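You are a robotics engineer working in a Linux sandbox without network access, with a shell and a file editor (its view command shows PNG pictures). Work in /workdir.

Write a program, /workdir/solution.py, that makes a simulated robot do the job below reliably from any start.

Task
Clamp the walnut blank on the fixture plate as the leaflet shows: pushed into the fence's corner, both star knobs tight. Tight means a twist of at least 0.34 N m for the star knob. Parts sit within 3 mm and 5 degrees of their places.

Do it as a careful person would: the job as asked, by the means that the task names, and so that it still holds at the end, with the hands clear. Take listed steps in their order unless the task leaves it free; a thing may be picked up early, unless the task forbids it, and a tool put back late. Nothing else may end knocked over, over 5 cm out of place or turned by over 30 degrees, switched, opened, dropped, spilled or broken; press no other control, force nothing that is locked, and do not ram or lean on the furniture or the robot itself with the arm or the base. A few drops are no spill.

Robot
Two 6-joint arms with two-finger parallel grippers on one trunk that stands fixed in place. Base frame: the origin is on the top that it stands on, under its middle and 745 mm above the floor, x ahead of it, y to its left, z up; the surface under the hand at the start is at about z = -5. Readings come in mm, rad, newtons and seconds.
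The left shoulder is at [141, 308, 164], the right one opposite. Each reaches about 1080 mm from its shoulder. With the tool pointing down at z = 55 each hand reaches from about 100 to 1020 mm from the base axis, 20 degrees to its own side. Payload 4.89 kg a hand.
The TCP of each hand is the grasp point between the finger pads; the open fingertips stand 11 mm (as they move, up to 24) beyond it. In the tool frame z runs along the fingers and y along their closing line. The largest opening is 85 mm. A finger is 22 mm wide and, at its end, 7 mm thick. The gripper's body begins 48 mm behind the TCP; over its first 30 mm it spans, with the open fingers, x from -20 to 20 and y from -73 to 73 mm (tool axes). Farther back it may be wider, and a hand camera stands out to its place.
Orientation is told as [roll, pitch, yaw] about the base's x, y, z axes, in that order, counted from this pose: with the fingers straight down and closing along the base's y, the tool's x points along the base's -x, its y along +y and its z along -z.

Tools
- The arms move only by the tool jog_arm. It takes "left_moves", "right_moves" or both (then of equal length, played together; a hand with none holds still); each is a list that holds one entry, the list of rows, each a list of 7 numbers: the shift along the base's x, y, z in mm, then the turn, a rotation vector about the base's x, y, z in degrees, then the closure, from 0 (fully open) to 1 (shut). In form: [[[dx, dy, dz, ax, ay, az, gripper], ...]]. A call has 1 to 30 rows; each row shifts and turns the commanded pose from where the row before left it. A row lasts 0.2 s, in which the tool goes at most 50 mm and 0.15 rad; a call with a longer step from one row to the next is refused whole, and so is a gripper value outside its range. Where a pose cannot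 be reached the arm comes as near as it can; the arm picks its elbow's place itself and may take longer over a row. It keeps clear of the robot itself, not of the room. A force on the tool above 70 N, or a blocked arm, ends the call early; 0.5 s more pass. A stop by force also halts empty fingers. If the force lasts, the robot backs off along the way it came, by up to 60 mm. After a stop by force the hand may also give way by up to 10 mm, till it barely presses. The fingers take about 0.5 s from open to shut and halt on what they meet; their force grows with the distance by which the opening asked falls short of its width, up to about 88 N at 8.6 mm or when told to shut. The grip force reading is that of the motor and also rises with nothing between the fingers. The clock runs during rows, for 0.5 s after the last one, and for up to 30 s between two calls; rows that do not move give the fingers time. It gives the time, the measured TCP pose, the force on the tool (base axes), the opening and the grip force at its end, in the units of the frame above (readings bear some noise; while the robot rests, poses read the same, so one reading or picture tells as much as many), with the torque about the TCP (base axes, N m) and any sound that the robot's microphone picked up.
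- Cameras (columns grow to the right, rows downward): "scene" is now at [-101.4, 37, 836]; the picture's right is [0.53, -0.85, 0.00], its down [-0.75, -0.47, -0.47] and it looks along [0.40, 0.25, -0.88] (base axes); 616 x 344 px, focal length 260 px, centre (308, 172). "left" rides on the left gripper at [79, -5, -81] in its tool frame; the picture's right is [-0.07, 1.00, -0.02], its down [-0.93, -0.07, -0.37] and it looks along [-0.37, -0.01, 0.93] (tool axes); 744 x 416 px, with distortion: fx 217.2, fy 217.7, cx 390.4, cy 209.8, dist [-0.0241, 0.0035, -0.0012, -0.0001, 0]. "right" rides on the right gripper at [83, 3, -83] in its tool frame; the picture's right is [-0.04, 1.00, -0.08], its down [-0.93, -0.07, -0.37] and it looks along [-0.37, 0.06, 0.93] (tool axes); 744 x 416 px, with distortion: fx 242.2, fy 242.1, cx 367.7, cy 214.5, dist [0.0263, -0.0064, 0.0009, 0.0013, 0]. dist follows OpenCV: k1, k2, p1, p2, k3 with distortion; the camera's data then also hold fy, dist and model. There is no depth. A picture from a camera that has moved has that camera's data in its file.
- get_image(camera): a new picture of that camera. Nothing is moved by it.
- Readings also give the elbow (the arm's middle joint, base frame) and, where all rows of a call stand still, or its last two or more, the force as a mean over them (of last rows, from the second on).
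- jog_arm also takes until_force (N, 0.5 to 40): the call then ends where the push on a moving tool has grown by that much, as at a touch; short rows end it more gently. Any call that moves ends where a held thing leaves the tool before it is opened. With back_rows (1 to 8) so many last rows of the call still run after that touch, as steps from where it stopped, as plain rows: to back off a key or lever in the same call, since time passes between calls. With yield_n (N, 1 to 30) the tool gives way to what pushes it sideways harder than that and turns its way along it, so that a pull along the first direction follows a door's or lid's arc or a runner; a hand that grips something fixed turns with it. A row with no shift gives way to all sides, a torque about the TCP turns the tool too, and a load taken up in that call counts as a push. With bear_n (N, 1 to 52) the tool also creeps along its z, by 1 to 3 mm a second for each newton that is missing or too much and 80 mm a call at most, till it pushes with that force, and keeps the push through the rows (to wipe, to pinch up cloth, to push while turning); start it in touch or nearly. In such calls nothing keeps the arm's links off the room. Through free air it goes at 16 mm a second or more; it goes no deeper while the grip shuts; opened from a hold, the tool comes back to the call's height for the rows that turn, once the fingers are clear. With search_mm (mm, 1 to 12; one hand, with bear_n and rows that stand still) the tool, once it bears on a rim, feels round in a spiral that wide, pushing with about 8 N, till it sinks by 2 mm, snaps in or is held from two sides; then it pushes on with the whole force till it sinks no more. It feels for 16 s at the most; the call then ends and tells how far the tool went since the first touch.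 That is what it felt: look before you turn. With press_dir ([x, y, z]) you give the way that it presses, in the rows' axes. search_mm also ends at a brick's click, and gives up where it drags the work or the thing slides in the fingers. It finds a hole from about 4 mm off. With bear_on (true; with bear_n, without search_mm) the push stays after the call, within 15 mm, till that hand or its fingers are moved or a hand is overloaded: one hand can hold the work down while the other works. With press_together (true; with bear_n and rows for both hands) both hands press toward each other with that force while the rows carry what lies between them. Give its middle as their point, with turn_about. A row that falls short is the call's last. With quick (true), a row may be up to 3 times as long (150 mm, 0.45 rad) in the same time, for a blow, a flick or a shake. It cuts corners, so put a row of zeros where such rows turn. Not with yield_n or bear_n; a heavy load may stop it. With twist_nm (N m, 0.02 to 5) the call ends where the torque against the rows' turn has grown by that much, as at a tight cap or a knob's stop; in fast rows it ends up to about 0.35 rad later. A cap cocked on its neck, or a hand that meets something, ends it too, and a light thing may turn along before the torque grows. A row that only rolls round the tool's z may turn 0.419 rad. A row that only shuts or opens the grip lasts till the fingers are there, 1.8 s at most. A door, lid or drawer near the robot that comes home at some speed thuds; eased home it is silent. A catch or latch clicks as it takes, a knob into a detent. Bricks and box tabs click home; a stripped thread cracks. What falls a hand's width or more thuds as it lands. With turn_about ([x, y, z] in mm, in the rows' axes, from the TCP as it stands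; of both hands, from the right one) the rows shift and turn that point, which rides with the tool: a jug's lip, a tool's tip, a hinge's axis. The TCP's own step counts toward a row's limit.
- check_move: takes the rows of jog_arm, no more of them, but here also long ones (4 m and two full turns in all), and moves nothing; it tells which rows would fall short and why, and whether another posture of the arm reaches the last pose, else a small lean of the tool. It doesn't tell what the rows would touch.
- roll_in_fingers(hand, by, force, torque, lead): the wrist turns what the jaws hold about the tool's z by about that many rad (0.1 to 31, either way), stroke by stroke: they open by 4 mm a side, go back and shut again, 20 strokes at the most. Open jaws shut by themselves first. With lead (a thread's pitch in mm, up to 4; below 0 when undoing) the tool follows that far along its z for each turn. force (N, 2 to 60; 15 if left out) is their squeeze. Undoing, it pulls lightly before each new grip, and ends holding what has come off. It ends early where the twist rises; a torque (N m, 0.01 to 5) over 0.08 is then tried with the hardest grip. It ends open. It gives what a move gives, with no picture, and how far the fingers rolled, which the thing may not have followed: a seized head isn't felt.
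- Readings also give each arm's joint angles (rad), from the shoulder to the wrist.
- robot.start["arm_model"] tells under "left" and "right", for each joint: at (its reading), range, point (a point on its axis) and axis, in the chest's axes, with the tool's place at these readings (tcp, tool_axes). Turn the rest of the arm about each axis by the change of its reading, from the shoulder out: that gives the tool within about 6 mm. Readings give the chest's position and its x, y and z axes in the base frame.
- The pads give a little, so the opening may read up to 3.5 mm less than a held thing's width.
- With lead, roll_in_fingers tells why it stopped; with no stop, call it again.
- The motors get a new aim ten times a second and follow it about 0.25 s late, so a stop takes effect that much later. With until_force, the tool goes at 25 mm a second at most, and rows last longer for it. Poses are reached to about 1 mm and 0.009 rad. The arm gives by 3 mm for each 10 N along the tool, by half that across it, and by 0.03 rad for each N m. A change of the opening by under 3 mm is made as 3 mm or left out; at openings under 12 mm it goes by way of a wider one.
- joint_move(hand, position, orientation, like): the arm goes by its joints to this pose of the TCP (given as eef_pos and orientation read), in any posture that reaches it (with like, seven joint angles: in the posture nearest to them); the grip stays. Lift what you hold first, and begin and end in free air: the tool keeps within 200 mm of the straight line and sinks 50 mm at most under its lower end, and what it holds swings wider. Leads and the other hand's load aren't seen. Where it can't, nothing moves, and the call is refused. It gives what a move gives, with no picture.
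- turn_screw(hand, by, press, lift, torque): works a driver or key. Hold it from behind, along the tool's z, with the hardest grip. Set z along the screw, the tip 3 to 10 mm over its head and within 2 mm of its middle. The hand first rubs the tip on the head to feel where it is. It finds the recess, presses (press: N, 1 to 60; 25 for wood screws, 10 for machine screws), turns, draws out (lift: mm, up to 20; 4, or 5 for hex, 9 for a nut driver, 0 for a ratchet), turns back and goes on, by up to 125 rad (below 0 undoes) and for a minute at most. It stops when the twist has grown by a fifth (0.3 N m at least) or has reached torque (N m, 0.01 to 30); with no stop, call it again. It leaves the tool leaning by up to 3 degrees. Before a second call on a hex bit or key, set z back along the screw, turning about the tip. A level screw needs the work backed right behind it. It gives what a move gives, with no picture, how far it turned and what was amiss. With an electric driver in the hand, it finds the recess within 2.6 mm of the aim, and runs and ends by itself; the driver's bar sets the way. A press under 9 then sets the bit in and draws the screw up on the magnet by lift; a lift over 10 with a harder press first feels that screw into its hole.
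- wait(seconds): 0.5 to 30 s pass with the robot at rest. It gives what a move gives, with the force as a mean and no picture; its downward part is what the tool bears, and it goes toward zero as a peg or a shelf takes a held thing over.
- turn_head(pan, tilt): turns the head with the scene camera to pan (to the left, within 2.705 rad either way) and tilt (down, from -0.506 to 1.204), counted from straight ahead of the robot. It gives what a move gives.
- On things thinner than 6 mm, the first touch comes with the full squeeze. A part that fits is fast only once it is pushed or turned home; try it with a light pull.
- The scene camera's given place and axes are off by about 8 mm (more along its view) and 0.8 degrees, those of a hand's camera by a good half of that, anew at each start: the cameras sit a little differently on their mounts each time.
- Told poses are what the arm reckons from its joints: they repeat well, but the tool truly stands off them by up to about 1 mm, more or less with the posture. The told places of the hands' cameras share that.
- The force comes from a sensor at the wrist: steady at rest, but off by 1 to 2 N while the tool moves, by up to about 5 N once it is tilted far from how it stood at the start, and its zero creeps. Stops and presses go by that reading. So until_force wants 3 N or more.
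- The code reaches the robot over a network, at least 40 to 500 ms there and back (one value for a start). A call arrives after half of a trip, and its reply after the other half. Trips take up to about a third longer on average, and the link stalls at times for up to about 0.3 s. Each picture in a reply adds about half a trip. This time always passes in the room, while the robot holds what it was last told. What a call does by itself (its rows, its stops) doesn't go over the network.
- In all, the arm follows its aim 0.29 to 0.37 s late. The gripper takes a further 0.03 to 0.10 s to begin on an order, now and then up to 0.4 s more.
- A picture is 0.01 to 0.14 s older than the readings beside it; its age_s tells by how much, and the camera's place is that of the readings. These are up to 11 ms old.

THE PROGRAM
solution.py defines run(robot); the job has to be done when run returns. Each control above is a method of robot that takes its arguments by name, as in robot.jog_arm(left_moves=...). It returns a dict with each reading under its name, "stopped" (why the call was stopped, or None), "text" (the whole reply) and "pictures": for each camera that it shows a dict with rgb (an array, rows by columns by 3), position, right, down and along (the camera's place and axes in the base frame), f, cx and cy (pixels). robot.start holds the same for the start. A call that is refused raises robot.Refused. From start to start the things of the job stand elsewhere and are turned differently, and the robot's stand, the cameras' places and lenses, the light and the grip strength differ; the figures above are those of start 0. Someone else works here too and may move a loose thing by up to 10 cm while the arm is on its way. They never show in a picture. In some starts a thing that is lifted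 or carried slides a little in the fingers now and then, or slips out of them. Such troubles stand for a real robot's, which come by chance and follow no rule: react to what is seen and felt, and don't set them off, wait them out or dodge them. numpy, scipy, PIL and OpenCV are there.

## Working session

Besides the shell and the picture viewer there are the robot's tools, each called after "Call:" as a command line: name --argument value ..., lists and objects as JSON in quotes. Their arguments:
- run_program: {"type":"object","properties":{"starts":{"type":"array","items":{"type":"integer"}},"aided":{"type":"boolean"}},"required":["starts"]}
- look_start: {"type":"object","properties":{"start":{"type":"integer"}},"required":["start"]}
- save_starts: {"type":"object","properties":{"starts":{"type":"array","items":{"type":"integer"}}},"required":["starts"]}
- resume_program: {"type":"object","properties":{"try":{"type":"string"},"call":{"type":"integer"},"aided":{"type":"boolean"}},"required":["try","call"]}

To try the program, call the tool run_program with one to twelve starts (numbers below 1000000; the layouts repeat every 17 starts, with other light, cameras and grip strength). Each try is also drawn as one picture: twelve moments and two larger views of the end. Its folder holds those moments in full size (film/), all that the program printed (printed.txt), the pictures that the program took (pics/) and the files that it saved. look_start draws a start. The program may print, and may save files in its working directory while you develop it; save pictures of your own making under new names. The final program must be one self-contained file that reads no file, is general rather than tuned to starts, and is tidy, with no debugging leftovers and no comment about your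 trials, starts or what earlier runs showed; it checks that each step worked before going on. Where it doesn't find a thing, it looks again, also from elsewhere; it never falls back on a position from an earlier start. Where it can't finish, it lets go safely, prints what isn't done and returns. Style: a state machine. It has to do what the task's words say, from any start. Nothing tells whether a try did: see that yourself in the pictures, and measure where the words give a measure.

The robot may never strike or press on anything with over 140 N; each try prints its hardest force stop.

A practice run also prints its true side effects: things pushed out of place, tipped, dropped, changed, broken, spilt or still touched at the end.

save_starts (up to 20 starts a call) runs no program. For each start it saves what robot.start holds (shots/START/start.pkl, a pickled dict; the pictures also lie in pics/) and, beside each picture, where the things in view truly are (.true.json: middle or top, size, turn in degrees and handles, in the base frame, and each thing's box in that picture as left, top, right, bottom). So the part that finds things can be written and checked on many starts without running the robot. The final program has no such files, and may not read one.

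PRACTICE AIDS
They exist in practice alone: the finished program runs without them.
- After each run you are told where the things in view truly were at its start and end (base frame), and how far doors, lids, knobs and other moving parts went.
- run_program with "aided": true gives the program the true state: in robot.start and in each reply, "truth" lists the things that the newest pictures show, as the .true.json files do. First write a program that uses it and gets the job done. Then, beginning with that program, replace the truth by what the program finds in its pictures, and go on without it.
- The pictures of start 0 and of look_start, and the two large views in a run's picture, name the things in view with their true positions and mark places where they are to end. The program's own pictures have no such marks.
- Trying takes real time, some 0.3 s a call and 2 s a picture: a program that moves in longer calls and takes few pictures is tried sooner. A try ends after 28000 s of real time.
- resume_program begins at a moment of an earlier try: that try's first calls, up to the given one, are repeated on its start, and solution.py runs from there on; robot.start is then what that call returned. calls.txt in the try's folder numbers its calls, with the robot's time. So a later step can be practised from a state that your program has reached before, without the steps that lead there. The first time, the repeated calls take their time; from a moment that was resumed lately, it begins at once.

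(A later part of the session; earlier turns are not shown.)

```bash
cd /workdir && cat src/e_arm.py src/e_bench.py
```

```text
# ---------------------------------------------------------------- the arms' kinematics and what they can hit

UPPER_ARM, FOREARM, WRIST_ASIDE, WRIST_LINK, TOOL_LENGTH = 425.0, 392.0, 134.0, 100.0, 242.0
WIDEST_GAP = 85.2
DOWN = np.diag([-1.0, 1.0, -1.0])


def tool_axes(yaw, pitch=0.0, roll=0.0):
    return turn(Z * yaw) @ turn(Y * pitch) @ turn(X * roll) @ DOWN


def beads(start, end, radius, count):
    """A row of balls, each as its centre and its radius."""
    return np.column_stack([np.linspace(start, end, count), np.full(count, radius)])


def link_balls():
    """The arm's links as balls, each centre a blend of the arm's joints and axes: those near the base, and the rest."""
    shoulder, elbow, wrist, aside, link, forward, up = np.eye(7)
    knee = wrist - WRIST_LINK * link
    near = [beads(shoulder - 160 * up, shoulder - 125 * up, 56, 2), beads(shoulder - 70 * up, shoulder, 78, 1),
            beads(shoulder - 40 * up, shoulder + 20 * up, 61, 3),
            beads(shoulder + 40 * aside, shoulder + 155 * aside, 62, 4),
            beads(0.9 * shoulder + 0.1 * elbow + 138 * aside, elbow + 138 * aside, 50, 9)]
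    far = [beads(elbow, elbow + 150 * aside, 68, 4), beads(elbow + 7 * aside, knee - 127 * aside, 44, 9),
           beads(knee - 140 * aside, knee, 44, 4), beads(knee - 15 * link, wrist, 44, 3),
           beads(wrist - 15 * forward, wrist + 145 * forward, 42, 6)]
    return np.vstack(near), np.vstack(far)


NEAR_LINKS, FAR_LINKS = link_balls()
LINKS = np.vstack([NEAR_LINKS, FAR_LINKS])
COLUMN, NEAR = slice(6), slice(len(NEAR_LINKS))
MOVING, HAND = slice(6, None), slice(len(LINKS) - 13, None)
MAST = np.vstack([beads((0, 0, 0), (0, 0, 30), 46, 2), beads((0, 0, 60), (-150, 0, 830), 21, 30)])


@lru_cache(maxsize=None)
def hand_balls(gap):
    """The fingers and the camera as balls in the tool frame."""
    tip, inner = finger_tip(gap), gap / 2
    finger = np.vstack([beads((x, inner + 3.5, tip - 3.5), (x, inner + 3.5, tip - 33), 3.5, 5) for x in (-7.5, 0, 7.5)]
                       + [beads((x, inner + 8, tip - 12), (x, inner + 9, tip - 32), 5, 3) for x in (-3, 3)]
                       + [beads((0, inner + 17, tip - 52), (0, 46 + 0.1 * gap, -70 - 0.23 * gap), 16, 3),
                          beads((0, 0.6 * inner + 8, 0.6 * tip - 66), (0, 14, -80), 20, 2)])
    return np.vstack([finger, finger * (1, -1, 1, 1), beads((78, 0, -88), (55, 0, -125), 21, 2)])


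def carry_balls(frame, balls):
    return np.column_stack([carry(frame, balls[:, :3]), balls[:, 3]])


def lowest(balls):
    return float((balls[:, 2] - balls[:, 3]).min())


def room_between(balls, others):
    return float((cdist(balls[:, :3], others[:, :3]) - balls[:, 3:] - others[:, 3]).min())


class Posture:
    """An arm with its elbow up and its tool at a given pose. Its wrist is offset toward the robot's middle."""

    def __init__(self, shoulder, tool):
        self.tool = tool
        inward = -math.copysign(1, shoulder[1])
        forward = tool[:3, 2]
        wrist = tool[:3, 3] - TOOL_LENGTH * forward
        dx, dy, dz = wrist - shoulder
        radius = math.sqrt(max(dx * dx + dy * dy - WRIST_ASIDE ** 2, 1.0))
        self.pan = wrap(math.atan2(dy, dx) - math.atan2(inward * WRIST_ASIDE, radius))
        ahead = np.array([math.cos(self.pan), math.sin(self.pan), 0.0])
        link = (forward @ ahead) * Z - forward[2] * ahead
        square = length(link)
        link = link / max(square, 1e-6)
        out, up = radius - WRIST_LINK * (link @ ahead), dz - WRIST_LINK * link[2]
        cosine = (out * out + up * up - UPPER_ARM ** 2 - FOREARM ** 2) / (2 * UPPER_ARM * FOREARM)
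        bend = math.acos(min(max(cosine, -1), 1))
        lean = math.atan2(out, up) - math.atan2(FOREARM * math.sin(bend), UPPER_ARM + FOREARM * cosine)
        elbow = shoulder + UPPER_ARM * (math.sin(lean) * ahead + math.cos(lean) * Z)
        self.roll = math.atan2(-link @ tool[:3, 1], -link @ tool[:3, 0])
        self.in_reach = (radius > 70 and abs(self.pan) < 2.9 and -1.5 < lean < 1.8 and 0.3 < bend < 2.83
                         and square > 0.45 and abs(self.roll) < 2.93)
        self.skeleton = np.array([shoulder, elbow, wrist, (-inward * ahead[1], inward * ahead[0], 0), link, forward, Z])

    def balls(self, hand):
        return np.vstack([np.column_stack([LINKS[:, :-1] @ self.skeleton, LINKS[:, -1]]), carry_balls(self.tool, hand)])



# ---------------------------------------------------------------- what is known about the bench

KIT = {"blank": 1, "fence": 1, "knob": 2, "arm": 2, "post": 2, "pin": 2, "washer": 2}
OUTLINE_YAWS = {"blank": range(0, 180, 3), "knob": range(0, 72, 9), "washer": [0]}
WORK_AREA = box((-370, 420), (-560, 505), (0, 0))  # In the plate's frame. The arms keep off its far and left borders.
WELL_SUPPORTED = 0.55


class Part:
    """A part at a pose, with the share of its outline that the pictures support."""

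    def __init__(self, kind, shape, frame, support=1.0):
        self.kind, self.shape, self.frame, self.support = kind, shape, frame, support

    @property
    def middle(self):
        return carry(self.frame, self.shape.middle)

    @property
    def core(self):
        """Points well inside the part, as balls."""
        pieces = [piece for _, piece in self.shape.placed(self.frame)]
        points = np.vstack([np.linspace(piece.mean(axis=0), piece, 5)[k] for piece in pieces for k in (1, 2)])
        return np.pad(carry(self.frame, points), ((0, 0), (0, 1)))

    @property
    def upright(self):
        return self.frame[2, 2] > 0.97

    @property
    def shape_on_plate(self):
        """The blank's tint is no help beside the fence."""
        return self.shape.untinted() if self.kind == "blank" else self.shape

    @property
    def merit(self):
        return self.support - 0.12 * (not self.upright)


class Bench:
    """The plate, the parts and the things around them.

    A travelling hand keeps above `deck`, and all links keep off the solids in `tall`.
    `fitted` holds the part of each step that is done, and `bumps` the poses that an arm lately failed to reach.
    """

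    def __init__(self):
        self.plate = self.scale = self.table = self.shapes = self.deck = self.tall = None
        self.leaflet = None
        self.views, self.stands, self.loose, self.bumps = [], [], [], []
        self.fitted = {}

    def keep_within(self, balls):
        """Until the plate is found, the arms stay high and no farther out than these balls."""
        far, left, _ = (balls[:, :3] + balls[:, 3:]).max(axis=0) + 20
        wide = (-2000, 2000)
        self.deck = 290.0
        self.tall = Solids([(np.eye(4), box((far, 2000), wide, wide)), (np.eye(4), box(wide, (left, 2000), wide))])

    def set_plate(self, plate, scale):
        self.plate, self.scale = plate, scale
        self.table = plate[2, 3] - PLATE_SIZE[2] * scale
        self.shapes = {kind: shape.scaled(scale) for kind, shape in SHAPES.items()}
        self.deck = self.table + 95 * scale
        self.tall = Solids(self.tall_pieces())

    def tall_pieces(self):
        """The borders of the work area, the leaflet, and a slope where leaflets may stand unseen."""
        foot = shifted(self.plate, Z * (self.table - self.plate[2, 3]))
        (far, left, _), wide = WORK_AREA.max(axis=0), (-2000, 2000)
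        unseen = (-2000, 340 if self.leaflet is None else -480)
        pieces = [(foot, box((far, 2000), wide, wide)), (foot, box(wide, (left, 2000), wide)),
                  (foot @ pose((180, 0, 0), turn(Y * 30 * DEG)), box((0, 200), unseen, (0, 335)))]
        if self.leaflet is not None:
            front, _, ridge, _ = self.leaflet.shape.corners
            for base in (front * (1, 0, 1), front * (-1, 0, 1)):
                rise = ridge * (1, 0, 1) - base
                sheet = box((-3, 3), (-ridge[1] - 2, ridge[1] + 2), (-8, length(rise) + 3))
                pieces.append((self.leaflet.frame @ pose(base, turn(turn_between(Z, rise))), sheet))
        return pieces

    def tops(self):
        """The boxes on which a part may rest."""
        plate = box((-0.5, 0.5), (-0.5, 0.5), (-1, 0)) * PLATE_SIZE * self.scale
        broad = self.stands + [part for part in self.fitted.values() if part.kind in ("fence", "blank")]
        return [(self.plate, plate)] + [piece for part in broad for piece in part.shape.placed(part.frame)]

    def solids(self, without=()):
        studs = [(self.plate, lathe([(3.9, 0), (3.9, STUD_HEIGHT)], *stud) * self.scale) for stud in STUDS]
        parts = [part for part in (*self.stands, *self.loose, *self.fitted.values()) if part not in without]
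        return Solids(self.tall_pieces() + self.tops()[:1] + studs
                      + [piece for part in parts for piece in part.shape.placed(part.frame)])

    def height_at(self, point):
        heights = [self.table]
        for frame, piece in self.tops():
            local = carry(inverse(frame), point)
            if np.all((piece.min(axis=0) < local)[:2] & (local < piece.max(axis=0))[:2]):
                heights.append(carry(frame, (*local[:2], piece[:, 2].max()))[2])
        return max(heights)

    def shortfall(self, balls, spot):
        """How far these balls have to be raised to stay above the table or the plate at a spot."""
        return max(0.0, min(self.height_at(spot), self.plate[2, 3]) + 0.8 - lowest(balls))

    def areas(self, around=None, within=math.inf):
        """Grids of points on the table and on the tops."""
        table = pose((*self.plate[:2, 3], self.table), turn(Z * heading(self.plate)))
        for frame, piece in [(table, WORK_AREA)] + self.tops():
            centre = np.zeros(3) if around is None else carry(inverse(frame), around)
            low, high = np.maximum(piece.min(axis=0) - 14, centre - within), np.minimum(piece.max(axis=0) + 14, centre + within)
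            if np.all((high - low)[:2] > 30):
                yield carry(frame, level_grid(*(np.arange(low[i], high[i], 2.0) for i in (0, 1)), piece[:, 2].max()))

    def best_views(self, views, point, solids, most=4):
        showing = [view for view in views if view.shows(point) and not solids.hide(point[None], view.eye[:3, 3])[0]]
        return sorted(showing, key=lambda view: view.remoteness(point))[:most]

    def confirm(self, kind, shape, frames, views, least=WELL_SUPPORTED, may_lean=False):
        """The parts that the views support at or near these rough poses and that fill free room, best first."""
        tried, parts, solids = [], [], self.solids()
        for frame in frames:
            part = Part(kind, shape, frame)
            if any(length(part.middle - old.middle) < 6 and apart(frame, old.frame)[1] < 0.2 for old in tried):
                continue
            tried.append(part)
            showing = self.best_views(views, part.middle, solids)
            if showing:
                parts.append(Part(kind, shape, *fit_pose(showing, shape, frame, ON_ITS_SUPPORT, (4, 3, 2), solids)))
        parts.sort(key=attrgetter("merit"), reverse=True)
        if may_lean:
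            parts += [Part(kind, shape, *fit_leaning(views, shape, part.frame, solids)) for part in parts[:3]]
        found, width = [], max(0.9 * np.sort(np.ptp(shape.corners, axis=0))[1], 18)
        for part in sorted(parts, key=attrgetter("merit"), reverse=True):
            if (part.merit > least and solids.room(part.core).min() > 0
                    and all(length(part.middle - other.middle) > width for other in found)):
                found.append(part)
        return found

    def search(self, kind, views, around=None, within=math.inf, **options):
        """The parts of a kind that the views show, other than those already known, best first."""
        shape, frames = self.shapes[kind], []
        if kind in OUTLINE_YAWS:
            rotations = [turn(Z * yaw * DEG) for yaw in OUTLINE_YAWS[kind]]
            for area in self.areas(around, within + shape.radius):
                frames += outline_guesses(views, shape, area, rotations)
        if any(shape.tint):
            rough = [guess for view in views for guess in guesses(view, kind, shape, self.height_at)]
            frames += [frame for _, frame in sorted(rough, key=itemgetter(0), reverse=True)[:60]]
        if around is not None:
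            frames = [frame for frame in frames if length(carry(frame, shape.middle) - around) < within]
        return self.confirm(kind, shape, frames, views, **options)

    def clutter(self, centre):
        """Balls that stand for whatever makes the table look other than bare around a point, in all views of it."""
        steps = np.arange(-130, 131, 4.0)
        grid = level_grid(centre[0] + steps, centre[1] + steps, self.table)
        bare, seen_at_all = np.zeros(grid.shape[:2], bool), np.zeros(grid.shape[:2], bool)
        for view in self.best_views(self.views, centre + 60 * Z, self.tall):
            logs, seen = view.resample(grid)
            if seen.any():
                change = logs - np.median(logs[seen], axis=0)
                bare |= seen & (np.ptp(change, axis=2) < 0.22) & (np.abs(change.mean(axis=2)) < 0.7)
                seen_at_all |= seen
        return grid[seen_at_all & ~bare]

    def spare_poses(self, part, shoulders):
        """Poses for the part, standing or lying, on a free spot of the table near it."""
        spots, solids = next(self.areas(part.middle, 400))[::15, ::15].reshape(-1, 3), self.solids(without=[part])
        spots = spots[(spots[:, 0] > 180) & (cdist(spots[:, :2], np.array(shoulders)[:, :2]).min(axis=1) > 250)]
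        rest = np.eye(3) if part.frame[2, 2] > 0.6 else turn(Y * math.pi / 2)
        for spot in sorted(spots, key=lambda spot: length(spot - part.middle)):
            if (solids.room(np.array([[*spot, part.shape.radius]])).min() > 20
                    and not np.any(cdist(self.clutter(spot), spot[None]) < part.shape.radius + 20)):
                return [part.shape.resting(turn(Z * yaw * DEG) @ rest, spot) for yaw in range(0, 360, 30)]
        return []

    def find_stands(self):
        """The rack and the block, which are screwed down square to the plate."""
        self.stands = []
        for kind, shape in (("rack", RACK), ("block", BLOCK.scaled(self.scale))):
            frames = outline_guesses(self.views, shape, next(self.areas()), [np.eye(3)])
            self.stands += self.confirm(kind, shape, frames, self.views)[:1]

    def find_leaflet(self):
        """Fit the leaflet's place and size, starting from several places behind the plate."""
        def attempt(aside):
            frame = self.plate @ pose((305, aside, self.table - self.plate[2, 3]))
            sheet = carry(frame, LEAFLET.corners)
            rim = np.linspace(sheet, np.roll(sheet, 1, axis=0), 9)
            views = sorted(self.views, key=lambda view: -view.shows(rim).sum())[:5]
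            step, support = fit(views, LEAFLET, lambda trial, _: carry(nudged(frame, trial), LEAFLET.corners * (1.06 + trial[6])),
                                [20, 30, 0, 0, 0, 0.1, 0.08], (25, 18, 12, 6, 3, 2))
            return Part("leaflet", LEAFLET.scaled(1.06 + step[6]), nudged(frame, step), support)

        leaflet = max(map(attempt, range(-100, 101, 40)), key=lambda part: part.support)
        if leaflet.support > 0.35:
            self.leaflet = leaflet
            self.tall = Solids(self.tall_pieces())
```

```bash
cd /workdir && cat src/f_motion.py
```

```text
# ---------------------------------------------------------------- moving the arms

class Setback(Exception):
    """A step didn't work this time."""


MAST_ROOM, TRAVEL_ROOM, WORKING_ROOM = 10.0, 15.0, 6.0
NO_LOAD = np.empty((0, 4))


def padded(balls):
    """The balls with the margin that the robot keeps between its own links, which is less at the fingers."""
    return np.column_stack([balls[:, :3], balls[:, 3] + np.where(balls[:, 3] < 10, 26, 33)])


class Arm:
    """One arm with its gripper and its camera. `aim` is the tool's commanded pose and `tool` the measured one."""

    def __init__(self, robot, side, bench):
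        self.robot, self.side, self.bench = robot, side, bench
        self.shoulder = np.add(robot.start["chest position"], robot.start["arm_model"][side]["point"][0])
        self.mount = Mount()
        self.chance = np.random.default_rng(0)
        self.partner = self.havens = self.haven_balls = None
        self.opening = WIDEST_GAP
        self.load = NO_LOAD
        self.read(robot.start)
        self.aim = self.tool
        self.lens = View(robot.start["pictures"][side], self.mount, self.tool, self.gap)

    def read(self, reply):
        axes = Rotation.from_euler("xyz", reply[f"{self.side}_orientation"]).as_matrix() @ DOWN
        self.tool = pose(reply[f"{self.side}_eef_pos"], axes)
        self.gap = reply[f"{self.side}_finger_gap"]
        self.force = np.array(reply.get(f"{self.side}_mean force", reply[f"{self.side}_force"]))
        self.torque = np.array(reply[f"{self.side}_ft_torque"])

    def rows(self, tools):
        """The argument of a call that leads from the aim through these poses."""
        closure = float(np.clip(1 - self.opening / WIDEST_GAP, 0, 1))
        ways = map(way_between, [self.aim, *tools], tools)
        return {f"{self.side}_moves": [[[*way[:3].tolist(), *(way[3:] / DEG).tolist(), closure] for way in ways]]}

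    def is_allowed(self, tools):
        """Whether the robot would reach all these poses in turn."""
        thinned = tools[::-math.ceil(len(tools) / 30)][::-1]
        return "every row is in reach" in self.robot.check_move(**self.rows(thinned))["text"]

    def follow(self, tools, step=42.0, swing=0.14, **options):
        """Go through these poses in rows of limited step and swing. Tells why the move ended early, if it did."""
        poses = []
        for start, end in zip([self.aim, *tools], tools):
            count = max(1, math.ceil(max(np.divide(apart(start, end), (step, swing)))))
            poses += [nudged(start, way) for way in np.linspace(0, way_between(start, end), count + 1)[1:]]
        for first in range(0, len(poses), 30):
            batch = poses[first:first + 30]
            reply = self.robot.jog_arm(**self.rows(batch), **options)
            self.read(reply)
            distance, angle = apart(batch[-1], self.tool)
            if reply["stopped"] or "bear_n" in options or distance > 6 or angle > 4 * DEG:
                self.aim = self.tool
                return reply["stopped"] or "it fell short of its aim"
            self.aim = batch[-1]
        return None

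    def move(self, tools, **options):
        """Go through these poses, where nothing should be in the way."""
        reason = self.follow(tools, **options)
        if reason:
            raise Setback(f"the {self.side} arm was held up: {reason}")
        self.aim = nudged(self.aim, way_between(self.aim, self.tool) / 2)

    def descend(self, tools):
        self.move(tools, step=4, swing=0.05, until_force=6)

    def feel(self, shift, force=6, step=2.0):
        """Shift the tool until something is touched. Tells whether it was."""
        return bool(self.follow([shifted(self.aim, shift)], step=step, until_force=force))

    def screw(self, axis, angle, **options):
        """Turn about an upright axis, following a thread. Tells why the move ended early, if it did."""
        angles = np.linspace(0, angle, math.ceil(abs(angle) / 0.13) + 1)[1:]
        return self.follow([along_thread(self.aim, axis, part) for part in angles], **options)

    def set_opening(self, opening):
        self.opening = opening
        self.follow([self.aim, self.aim])

    def rest(self, seconds=0.5):
        self.read(self.robot.wait(seconds=seconds))

    def look(self):
        self.rest()
        picture = self.robot.get_image(camera=self.side)["pictures"][self.side]
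        return View(picture, self.mount, self.tool, self.gap, np.vstack([self.balls()[NEAR], self.partner.balls(), MAST]))

    def hand(self):
        return np.vstack([hand_balls(round(self.gap if len(self.load) else self.opening)), self.load])

    def balls(self, tool=None):
        return Posture(self.shoulder, self.tool if tool is None else tool).balls(self.hand())

    def as_obstacle(self, tool=None):
        """The arm's balls, with the further margin that the robot keeps between its two arms."""
        balls = self.balls(tool)
        balls[MOVING, 3] += 14
        return balls

    def freedom(self, tool, hand, others=None):
        """The arm's room from the robot and from tall things at this pose, negative if it has none; and its balls."""
        posture = Posture(self.shoulder, tool)
        if not posture.in_reach:
            return -100.0, None
        balls = posture.balls(hand)
        others = balls[COLUMN] * (1, -1, 1, 1) if others is None else others
        spare = min(room_between(padded(balls[HAND]), balls[NEAR]), room_between(padded(balls), others),
                    room_between(balls, MAST) - MAST_ROOM)
        if spare < 0:
            return spare, balls
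        return min(spare + TRAVEL_ROOM, self.bench.tall.room(balls[MOVING]).min()), balls

    def air(self, tool, others=None):
        """The room around the arm at a pose above the things on the bench; negative if it may not travel there."""
        room, balls = self.freedom(tool, self.hand(), others)
        return room if balls is not None and lowest(balls[HAND]) > self.bench.deck else -100.0

    def shaft(self, tool, hand=None):
        """The poses from the deck down to this one, straight or else slanting as the tool does; and their room."""
        hand = self.hand() if hand is None else hand
        height = max(0.0, self.bench.deck + 6 - lowest(Posture(self.shoulder, tool).balls(hand)[HAND]))
        low, shafts = shifted(tool, Z * min(height, 16)), []
        for slant in (0, 1, 2):
            gate = shifted(tool, Z * height - tool[:3, 2] * (1, 1, 0) * slant * max(height - 16, 0))
            room = min(self.freedom(above, hand)[0] for above in np.linspace(gate, low, 4))
            shafts.append(([gate, low, tool], room - slant))
            if room > TRAVEL_ROOM + 4:
                break
        return max(shafts, key=itemgetter(1))

    def coordinates(self, tool):
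        """A pose as bearing and distance from the arm's axis, height, unwrapped yaw, and lean."""
        posture = Posture(self.shoulder, tool)
        dx, dy = tool[:2, 3] - self.shoulder[:2]
        bearing = posture.pan + wrap(math.atan2(dy, dx) - posture.pan)
        lean = turn_between(-Z, tool[:3, 2])
        yaw = posture.pan + posture.roll
        yaw += wrap(heading(turn(-lean) @ tool[:3, :3] @ DOWN) - yaw)
        return np.array([bearing, math.hypot(dx, dy), tool[2, 3], yaw, *(turn(-Z * bearing) @ lean)[:2]])

    def winding(self, tool):
        return self.coordinates(tool)[3]

    def tool_at(self, coordinates):
        bearing, distance, height, yaw, *lean = coordinates
        swing = turn(Z * bearing)
        return pose(self.shoulder * (1, 1, 0) + swing @ (distance, 0, height), turn(swing @ (*lean, 0)) @ tool_axes(yaw))

    def route(self, goal, margin, others=None):
        """Poses that lead through free air to the goal, directly or by way of random stops; None if there are none."""
        ends = np.array([self.coordinates(self.aim), self.coordinates(goal)])
        at_ends = np.array([self.air(self.aim, others), self.air(goal, others)])
        stride = np.array([40 / ends[:, 1].max(), 40, 40, 0.13, 0.13, 0.13])
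        if at_ends[1] < -4:
            return None

        def is_free(place):
            near_ends = at_ends - 4 + 2 * np.linalg.norm((place - ends) / stride, axis=1)
            return self.air(self.tool_at(place), others) >= max(min(margin, *near_ends), -20)

        @lru_cache(maxsize=None)
        def leg(first, second):
            places = np.linspace(first, second, 2 + int(length(np.subtract(second, first) / stride)))[1:]
            return [self.tool_at(place) for place in places] if all(map(is_free, places)) else None

        for tries in (0, 30, 150):
            shares = np.clip(self.chance.normal(self.chance.uniform(-0.4, 1.4, (tries, 1)), 0.3, (tries, 6)), 0, 1)
            stops = self.chance.normal(ends[0] + shares * (ends[1] - ends[0]), (0.15, 100, 0, 0.1, 0.1, 0.1))
            stops[:, 2] += 280 * self.chance.uniform(size=tries) ** 2
            stops = np.array([*ends, *filter(is_free, stops)])
            costs = cdist(stops / stride, stops / stride) + 1
            for _ in range(1 + 2 * tries):
                onward, chain = dijkstra(costs.T, indices=1, return_predecessors=True)[1], [0]
                while onward[chain[-1]] >= 0:
                    chain.append(onward[chain[-1]])
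                legs = {pair: leg(*map(tuple, stops[list(pair)])) for pair in zip(chain, chain[1:])}
                if not legs:
                    break
                if all(legs.values()):
                    return sum(legs.values(), [])
                for pair in legs:
                    costs[pair] *= legs[pair] is not None
        return None

    def find_havens(self):
        """List the poses at which the arm can wait while the other one works, with its balls, the outermost first."""
        outward = math.copysign(DEG, self.shoulder[1])
        tools = [self.tool_at([bearing, distance, height, bearing, 0, 0])
                 for bearing in np.arange(135, -136, -15) * outward
                 for distance, height in ((190, 420), (290, 300), (420, 450), (320, 600))]
        self.havens = [(tool, self.as_obstacle(tool)[MOVING]) for tool in tools if self.air(tool) > 35]

    def has_leave(self, tool):
        """Whether the other arm can make way for this pose."""
        balls = padded(self.balls(tool)[MOVING])
        return any(room_between(balls, others) > TRAVEL_ROOM for _, others in self.partner.havens)

    def make_way(self, work, way, right_of_way=1):
        """Go to a near haven that keeps clear of the balls of the other arm's work, and if it can, of its way."""
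        def drawback(haven):
            tool, balls = haven
            return (np.abs(self.coordinates(tool) - self.coordinates(self.aim)) @ (8, 0.02, 0.02, 2, 0, 0)
                    - 3 * min(room_between(work, balls), 45) - np.clip(room_between(way, balls), -10, 50))

        self.rise()
        for tool, _ in sorted(self.havens, key=drawback)[:5]:
            with contextlib.suppress(Setback):
                return self.travel([tool], right_of_way=right_of_way)

    def swept(self, tools):
        return padded(np.vstack([self.balls(tool)[MOVING] for tool in tools]))

    def travel(self, tools, later=(), right_of_way=2):
        """Go through free air to the first of these poses. The other arm makes way for all, and for the later ones."""
        for margin in TRAVEL_ROOM + np.array([3, 18, 35]):
            path = self.route(tools[0], margin)
            way = path and self.swept([*path, *tools, *later])
            if path and room_between(way, self.partner.as_obstacle()[MOVING]) < margin:
                if right_of_way:
                    self.partner.make_way(self.swept(tools), way, right_of_way - 1)
                path = self.route(tools[0], margin, self.partner.as_obstacle())
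            if path and self.is_allowed(path + tools[1:]):
                return self.move(path, step=28 if len(self.load) else 42)
            trace("NOTE travel", self.side, margin, bool(path), right_of_way)
        self.bench.bumps.append((self.side, min(tools, key=itemgetter((2, 3)))))
        raise Setback(f"the {self.side} arm has no free way")

    def rise(self):
        gate, low, _ = self.shaft(self.aim)[0]
        if gate[2, 3] > self.aim[2, 3] + 3:
            self.move([low, gate], step=12)

    def viewpoints(self, targets, distances, count=250):
        """Random poses in free air from which the camera looks at one of the targets."""
        chance = self.chance
        for target in chance.choice(targets, count):
            dx, dy = target[:2] - self.shoulder[:2]
            axes = tool_axes(math.atan2(dy, dx) + chance.uniform(-2.6, 2.6), *chance.normal((0.1, 0), 0.22))
            distance = chance.uniform(*distances)
            tool = pose(target - axes @ (65 - 0.2 * distance, 0, distance), axes)
            if abs(Posture(self.shoulder, tool).pan) < 2.0 and self.air(tool) > 25 and self.has_leave(tool):
                yield tool

    def eye_at(self, tool):
        return tool @ inverse(self.lens.tool) @ self.lens.eye

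    def would_see(self, tool, points):
        """How well the camera would see each of the points with the tool at this pose, from 0 to 1."""
        eye = self.eye_at(tool)
        body = np.vstack([self.balls(tool)[NEAR], self.partner.balls()[NEAR], MAST])
        sights, centres = points - eye[:3, 3], body[:, :3] - eye[:3, 3]
        distances, along = np.linalg.norm(sights, axis=1), unit(sights) @ centres.T
        hidden = ((along > 0) & (along < distances[:, None]) & ((centres ** 2).sum(axis=1) - along ** 2 < body[:, 3] ** 2))
        in_sight = self.lens.lookup(self.lens.open_area, self.lens.project(points, eye)) & ~hidden.any(axis=1)
        in_sight &= ~self.bench.tall.hide(points, eye[:3, 3]) & (unit(sights)[:, 2] < -0.55)
        return in_sight * np.clip(2.6 - distances / 240, 0, 1)
```

```bash
cd /workdir && cat src/g_plan.py src/g_scout.py
```

```text
# ---------------------------------------------------------------- choosing a grasp

ROUND = ("pin", "post", "washer")
STROKE_UNIT, LONGEST_STROKE = 36 * DEG, 7

# Per kind: the width between the pads, the places along x and the height of the grip, and the fingers' reach below it.
GRIPS = {"pin": (11.6, [0], 36, 12),
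         "fence": (28, (65, 45, 85, 110, 140), 6, 5),
         "blank": (56, (0, -20, 20, -38, 38, -65, 65), 16, 3),
         "post": (21.5, [0], 25, 9),
         "arm": (23.8, (-5, -20, 10, -33), 5, 5),
         "washer": (24, [0], 2.5, 2.5),
         "knob": (52, [0], 19, 11)}
PITCHES = (0, -8, 8, -16, 16, -25, 25, -35, 35, -45, 45, -55, 55)
PLAYS = (5.0, 2.5)


@dataclass
class Grasp:
    """How an arm takes a part and where it puts it. `hold` is the tool's pose in the part's frame."""
    cost: float
    arm: Arm
    part: Part
    source: np.ndarray
    target: np.ndarray
    hold: np.ndarray
    width: float
    opening: float


def equal_poses(part):
    """The poses that fill the same room as the part does, and in which its y axis is roughly level."""
    period = {"blank": 180, "knob": 72}.get(part.kind, 15 if part.kind in ROUND else 360)
    frames = [part.frame @ spin(angle * DEG) for angle in range(0, 360, period)]
    if part.kind == "pin" and not part.upright:
        frames += [frame @ spin(math.pi, part.shape.middle, Y) for frame in frames]
    return [frame for frame in frames if abs(frame[2, 1]) < 0.6]


def load_balls(shape, hold):
    corners = shape.corners[::1 + len(shape.corners) // 40]
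    return np.pad(carry(inverse(hold), corners), ((0, 0), (0, 1)))


class Planner:
    """Weighs grasps of one part by how they lean and by the room that they leave."""

    def __init__(self, bench, part, play=PLAYS[0]):
        self.bench, self.part = bench, part
        self.solids = bench.solids(without=[part])
        self.width, self.places, self.height, self.reach = (np.multiply(size, bench.scale) for size in GRIPS[part.kind])
        self.opening = self.width + 2 * play
        self.fingers = np.vstack([hand_balls(round(self.width)), hand_balls(round(self.opening))])

    def hold(self, source, place, yaw, pitch):
        """The tool's pose in the frame of the part, which rests at the source; None if the tool would lie too flat."""
        axes, up = tool_axes(yaw, pitch), source[2, :3]
        if -axes[:, 2] @ up < math.cos(56 * DEG):
            return None
        point = np.array([place, 0, self.height])
        reach = min(self.reach, point @ up - (self.part.shape.corners @ up).min() - 1.0)
        up = unit(up - axes[:, 1] * (up @ axes[:, 1]))
        pad = box(range(-8, 9), [0], finger_tip(self.width) - np.arange(3, 30)) @ axes.T
        heights = pad @ up - (pad @ up).min() + 3
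        middle = np.average(pad, axis=0, weights=np.exp(-(heights - reach) ** 2 / 4))
        return pose(point - middle + up * (middle @ up - (pad @ up).min() + 3 - reach), axes)

    def strain(self, arm, tool, load=NO_LOAD):
        """The cost of going down to this pose; infinite if there is no room."""
        room, balls = arm.freedom(tool, self.fingers)
        if room < WORKING_ROOM:
            return math.inf
        hand, table = balls[HAND], self.bench.table
        gaps = self.solids.room(hand)
        if gaps.min() < 0.3 or lowest(hand) < table + 0.3 or lowest(hand[hand[:, 3] > 10]) < table + 14:
            return math.inf
        (gate, _, _), in_shaft = arm.shaft(tool, np.vstack([self.fingers, load]))
        room = min(room, in_shaft)
        if room < WORKING_ROOM or not (arm.has_leave(tool) and arm.has_leave(gate)):
            return math.inf
        failed = sum(math.exp(-np.dot(apart(tool, bump), (0.03, 2.5))) + 0.15
                     for side, bump in self.bench.bumps if side == arm.side)
        posture = Posture(arm.shoulder, tool)
        return (3 * np.exp(-gaps / 3).sum() + 12 * math.exp(-room / 12) + 6 * failed + 0.1 * abs(posture.roll)
                + max(0.0, abs(posture.pan) - 1.6) + max(0.0, length(tool[:3, 3] - arm.shoulder) - 650) / 200)

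    def sweep(self, arm, tool, axis):
        """The poses, a stroke unit apart, through which the tool can go clockwise round an upright axis."""
        tools = [tool]
        while len(tools) <= 2 * LONGEST_STROKE:
            onward = spin(-STROKE_UNIT / 2, axis) @ tools[-1]
            room, balls = arm.freedom(onward, self.fingers)
            wound = Posture(arm.shoulder, onward).roll - Posture(arm.shoulder, tools[-1]).roll
            if (room < TRAVEL_ROOM + 3 or abs(wound) > 1 or self.solids.room(balls[HAND]).min() < 3
                    or not arm.has_leave(onward)):
                break
            tools.append(onward)
        return tools[2::2]

    def setting_down(self, arm, hold, targets, to_turn):
        """The cheapest of the targets for this hold, with its cost."""
        load, best = load_balls(self.part.shape, hold), (math.inf, None)
        for target in targets:
            short = self.bench.shortfall(carry_balls(target @ hold, self.fingers), target[:3, 3])
            if short < 8:
                cost = self.strain(arm, shifted(target @ hold, short * Z), load) + 0.3 * short
                if to_turn and cost < best[0]:
                    units = len(self.sweep(arm, target @ hold, target[:3, 3]))
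                    cost += 8 / units if units else math.inf
                best = min(best, (cost, target), key=itemgetter(0))
        return best

    def picking_up(self, arm, place, yaw, pitch, clutter):
        """The cheapest of the part's equal poses for this grip, with its cost and the hold."""
        best = (math.inf, None, None)
        for source in equal_poses(self.part):
            hold = self.hold(source, place, yaw, pitch)
            if hold is not None:
                cost = self.strain(arm, source @ hold, load_balls(self.part.shape, hold)) + 8 * abs(source[2, 1])
                fingers = carry_balls(source @ hold, hand_balls(round(self.opening)))
                fingers = fingers[fingers[:, 2] - fingers[:, 3] < self.bench.table + 36]
                crowded = (cdist(clutter[:, :2], fingers[:, :2]) < fingers[:, 3] + 2).any(axis=1).sum()
                best = min(best, (cost + math.sqrt(crowded), source, hold), key=itemgetter(0))
        return best

    def grasp(self, arms, targets, to_turn=False):
        """The cheapest way to bring the part to one of the targets, or None. The first arm is preferred."""
        clutter, least, best = self.bench.clutter(self.part.middle), math.inf, None
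        yaws = [0] if self.part.kind in ROUND else [0, math.pi]
        for pitch, place, arm, yaw in itertools.product(PITCHES, self.places, arms, yaws):
            cost = (pitch / 22) ** 2 + abs(pitch) / 20 + abs(place - self.places[0]) / 20 + 0.7 * arms.index(arm)
            if cost < least:
                picking, source, hold = self.picking_up(arm, place, yaw, pitch * DEG, clutter)
                if cost + picking < least:
                    placing, target = self.setting_down(arm, hold, targets, to_turn)
                    if cost + picking + placing < least:
                        least = cost + picking + placing
                        best = Grasp(least, arm, self.part, source, target, hold, self.width, self.opening)
        return best

    def turning(self, arms, firmly):
        """The cheapest grasp for turning a knob where it is, or None: on two lobes, or firmly on three."""
        if firmly:
            frames, width = equal_poses(self.part), self.width - 0.5
            grips = [(1.7 * self.bench.scale, side * math.pi / 2) for side in (1, -1)]
        else:
            frames, width = [self.part.frame @ spin(count * STROKE_UNIT) for count in range(10)], self.width
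            grips = [(0, 0)]
        least, best = math.inf, None
        for pitch, arm, (place, yaw) in itertools.product(PITCHES[:9], arms, grips):
            cost = abs(pitch) / 6 + 0.7 * arms.index(arm)
            if cost < least:
                hold = self.hold(frames[0], place, yaw, pitch * DEG)
                strain, frame = self.setting_down(arm, hold, frames, True)
                if cost + strain < least:
                    least = cost + strain
                    best = Grasp(least, arm, self.part, frame, frame, hold, width, self.opening)
        return best

    def dragging(self, arms):
        """How shut fingers on top of the part can draw it toward where it has more room, or None."""
        part, self.fingers = self.part, hand_balls(0)
        corners = carry(part.frame, part.shape.corners)
        top = part.middle if part.kind in ROUND else carry(part.frame, (self.places[0], 0, 0))
        top[2] = corners[:, 2] = corners[:, 2].max()

        def crowding(shift):
            gaps = self.solids.room(np.pad(corners + shift, ((0, 0), (0, 1))))
            return (np.exp(-gaps / 15).sum()
                    + sum(math.exp(3 - length((top + shift - arm.shoulder)[:2]) / 40) for arm in arms))

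        shift, options = min(circle(9 if part.kind == "pin" else 18, 0), key=crowding), []
        for arm, pitch, yaw, lead in itertools.product(arms, (0, -20, 20, -40, 40), range(0, 360, 15), (0, 4, 7)):
            axes = tool_axes(yaw * DEG, pitch * DEG)
            tip = axes @ (8 * np.sign(-axes[2, 0].round(3)), 0, finger_tip(0) - 3) - 3 * Z
            tool = pose(top + lead * unit(shift) - tip, axes)
            cost = self.strain(arm, tool) + self.strain(arm, shifted(tool, shift)) + abs(pitch) / 8 + lead / 3
            options.append(Grasp(cost, arm, part, part.frame, shifted(part.frame, shift),
                                 inverse(part.frame) @ tool, 0, 0))
        return min((option for option in options if option.cost < math.inf), key=attrgetter("cost"), default=None)


# ---------------------------------------------------------------- the leaflet's steps

@dataclass(eq=False)
class Step:
    """A part's seat in the plate's frame, and how far above it the part first meets what guides it."""
    name: str
    kind: str
    place: tuple
    yaw: float
    entry: float

    def seat(self, bench):
        return bench.plate @ pose(np.multiply(self.place, bench.scale), turn(Z * self.yaw * DEG))

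    def targets(self, bench):
        """The poses at which the part may be set down: a knob on its stud's end, the blank short of the corner."""
        seat = self.seat(bench)
        if self.kind == "knob":
            seat = shifted(seat, Z * ((STUD_HEIGHT - self.place[2]) * bench.scale - 0.8))
            return [seat @ spin(angle * DEG) for angle in range(0, 360, 18)]
        if self.kind == "blank":
            seat = shifted(seat, bench.plate[:3, :3] @ (-2.8, -4, 0))
        return equal_poses(Part(self.kind, bench.shapes[self.kind], seat))


def both_sides(name, kind, holes, offset, height, entry):
    return [Step(f"{side} {name}", kind, (x + offset, y, height), 0, entry)
            for side, (x, y) in zip(("left", "right"), holes)]


BLANK_STEP = Step("blank", "blank", (18, 1, 0), 90, 12)
STEPS = [*both_sides("locating pin", "pin", PIN_HOLES, 0, -HOLE_DEPTH, HOLE_DEPTH),
         Step("fence", "fence", (*PIN_HOLES[0], 0), -90, 27.4),
         BLANK_STEP,
         *both_sides("heel post", "post", POST_HOLES, 0, -13.4, 13.4),
         *both_sides("clamp arm", "arm", STUDS, -10, 18, STUD_HEIGHT - 18),
         *both_sides("washer", "washer", STUDS, 0, 28, STUD_HEIGHT - 28),
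         *both_sides("star knob", "knob", STUDS, 0, 33, 2)]


# ---------------------------------------------------------------- looking around

def most_unlike(features, count, first):
    """The indices of so many rows that differ most from each other."""
    unlike, chosen = cdist(features, features), [first]
    while len(chosen) < min(count, len(features)):
        chosen.append(int(unlike[chosen].min(axis=0).argmax()))
    return chosen


class Scout:
    """Uses the hands' cameras to find the plate and the parts."""

    def __init__(self, bench, arms):
        self.bench, self.arms = bench, arms
        self.chance = np.random.default_rng(0)

    @property
    def ready_arms(self):
        return [arm for arm in self.arms if arm.mount.calibrated]

    def look_from(self, arm, tools):
        """Views from those of the poses that the arm gets to."""
        for tool in tools:
            try:
                arm.rise()
                arm.travel([tool])
            except Setback as setback:
                trace("look_from", setback)
                continue
            self.bench.views.append(arm.look())
            yield self.bench.views[-1]

    def scan(self, arms, points, need, distances, least):
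        """Views, each from where most is seen of what still needs seeing, as long as that is worth the least."""
        pool = [(arm, tool, arm.would_see(tool, points)) for arm in arms
                for tool in arm.viewpoints(self.chance.choice(points, 250, p=need / need.sum()), distances)]
        while pool:
            gains = [need @ seen * (1 - np.dot(apart(arm.tool, tool), (2e-4, 0.03))) for arm, tool, seen in pool]
            if max(gains) < least:
                return
            arm, tool, seen = pool.pop(int(np.argmax(gains)))
            for view in self.look_from(arm, [tool]):
                need = need * (1 - 0.8 * seen * view.shows(points))
                yield view

    def close_views(self, point, count=3, distances=(100, 220)):
        """Views of a point from unlike sides."""
        solids, points = self.bench.solids(), point[None]

        def pool(arm):
            return arm, [tool for tool in arm.viewpoints(points, distances) if arm.would_see(tool, points)[0] > 0.9
                         and not solids.hide(points + 25 * Z, arm.eye_at(tool)[:3, 3])[0]]

        arm, tools = max(map(pool, self.ready_arms), key=lambda choice: len(choice[1]))
        if not tools:
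            return []
        sights = np.array([arm.eye_at(tool)[:3, 3] - point for tool in tools])
        chosen = most_unlike(unit(sights), count, int(np.linalg.norm(sights, axis=1).argmin()))
        return list(self.look_from(arm, sorted((tools[index] for index in chosen), key=arm.winding)))

    def find_plate(self, first_views):
        points = level_grid(np.arange(150, 500, 40), np.arange(-500, 650, 40), 0).reshape(-1, 3)
        further = self.scan(self.arms, points, 1 + np.clip(points[:, 1] / 50, 0, 4), (330, 420), 2)
        return next(filter(None, map(find_plate, itertools.chain(first_views, itertools.islice(further, 10)))), None)

    def plate_viewpoints(self, arm):
        """Poses from which the arm's camera sees the plate."""
        holes = carry(self.bench.plate, np.pad(HOLES, ((0, 0), (0, 1))) * self.bench.scale)
        return [tool for tool in arm.viewpoints(holes, (100, 280)) if arm.would_see(tool, holes).mean() > 0.8]

    def calibrate(self, arm, tools):
        """Find how the arm's camera sits, from unlike ones of these poses. The first camera also measures the plate."""
        bench = self.bench
        features = [(tool[:3] * (120, 60, 250, 1) * [[1], [1], [1.5]]).ravel() for tool in tools]
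        highest = int(np.argmax([tool[2, 3] for tool in tools]))
        first, *rest = (tools[index] for index in most_unlike(features, 12, highest))
        leading = not arm.partner.mount.calibrated
        spread = [15, 15, 15, 0.002, 0.002, 0.05, 0.05] if leading else [0.5, 0.5, 0.5, 0.001, 0.001, 0.001, 0]
        contours, plate, scale = [], bench.plate, bench.scale
        for view in self.look_from(arm, [first, *sorted(rest[:6], key=arm.winding), *rest[6:]]):
            contour = sight_plate(view, *(not contours and find_plate(view) or (plate, scale)))
            if contour:
                contours.append(contour)
                arm.mount.error, plate, scale = calibrate(contours, bench.plate, bench.scale, spread)
            if len(contours) == 7:
                break
        arm.mount.calibrated = len(contours) >= 4
        trace("calibrated", arm.side, len(tools), len(contours), way_between(np.eye(4), arm.mount.error) * (1, 1, 1, 57, 57, 57), plate[:3, 3], round(scale, 4))
        if leading and arm.mount.calibrated:
            bench.set_plate(plate, scale)

    def table_points(self):
        points = next(self.bench.areas())[10::20, 10::20].reshape(-1, 3)
        return points[~self.bench.tall.hide(points + Z, self.bench.plate[:3, 3] + 1e4 * Z)]

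    def survey(self):
        """Look over the table and list what stands on it."""
        bench, points = self.bench, self.table_points()
        need = np.prod([1 - 0.8 * view.shows(points) * (np.linalg.norm(points - view.eye[:3, 3], axis=1) < 380)
                        for view in bench.views], axis=0)
        bench.find_leaflet()
        list(itertools.islice(self.scan(self.ready_arms, points, need, (200, 300), 12), 7))
        bench.find_leaflet()
        bench.loose = []
        bench.find_stands()
        for kind, count in KIT.items():
            bench.loose += bench.search(kind, bench.views)[:count]
        trace("survey", len(bench.views), bench.leaflet and round(bench.leaflet.support, 2), *("%s %.2f" % (p.kind, p.merit) for p in bench.stands + bench.loose))

    def examine(self, kind, point):
        """The part of this kind that close views show near a point, or None."""
        views = self.close_views(point)
        found = self.bench.search(kind, views, point, 60, least=0.58, may_lean=True) if len(views) > 1 else []
        trace("examine", kind, point, len(views), *("%s %.2f %.0f" % (p.middle, p.merit, math.acos(min(1, p.frame[2, 2])) / DEG) for p in found))
        return found[0] if found else None

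    def look_for(self, kind, around):
        """A part of this kind, found in new views that begin around a point; or None."""
        points, views, examined = self.table_points(), [], []
        need = 1 + 30 * np.exp(-np.linalg.norm((points - around)[:, :2], axis=1) / 90)
        for view in itertools.islice(self.scan(self.ready_arms, points, need, (170, 290), 2), 14):
            views.append(view)
            hints = [hint for hint in self.bench.search(kind, views, around, 90 * len(views), least=0.25)
                     if all(length(hint.middle - point) > 30 for point in examined)]
            trace("look_for", kind, len(views), *("%s %.2f" % (p.middle.round(), p.merit) for p in hints[:3]))
            if hints:
                examined.append(max(hints, key=lambda hint: hint.merit - length(hint.middle - around) / 1000).middle)
                part = self.examine(kind, examined[-1])
                if part:
                    return part
        return None
```

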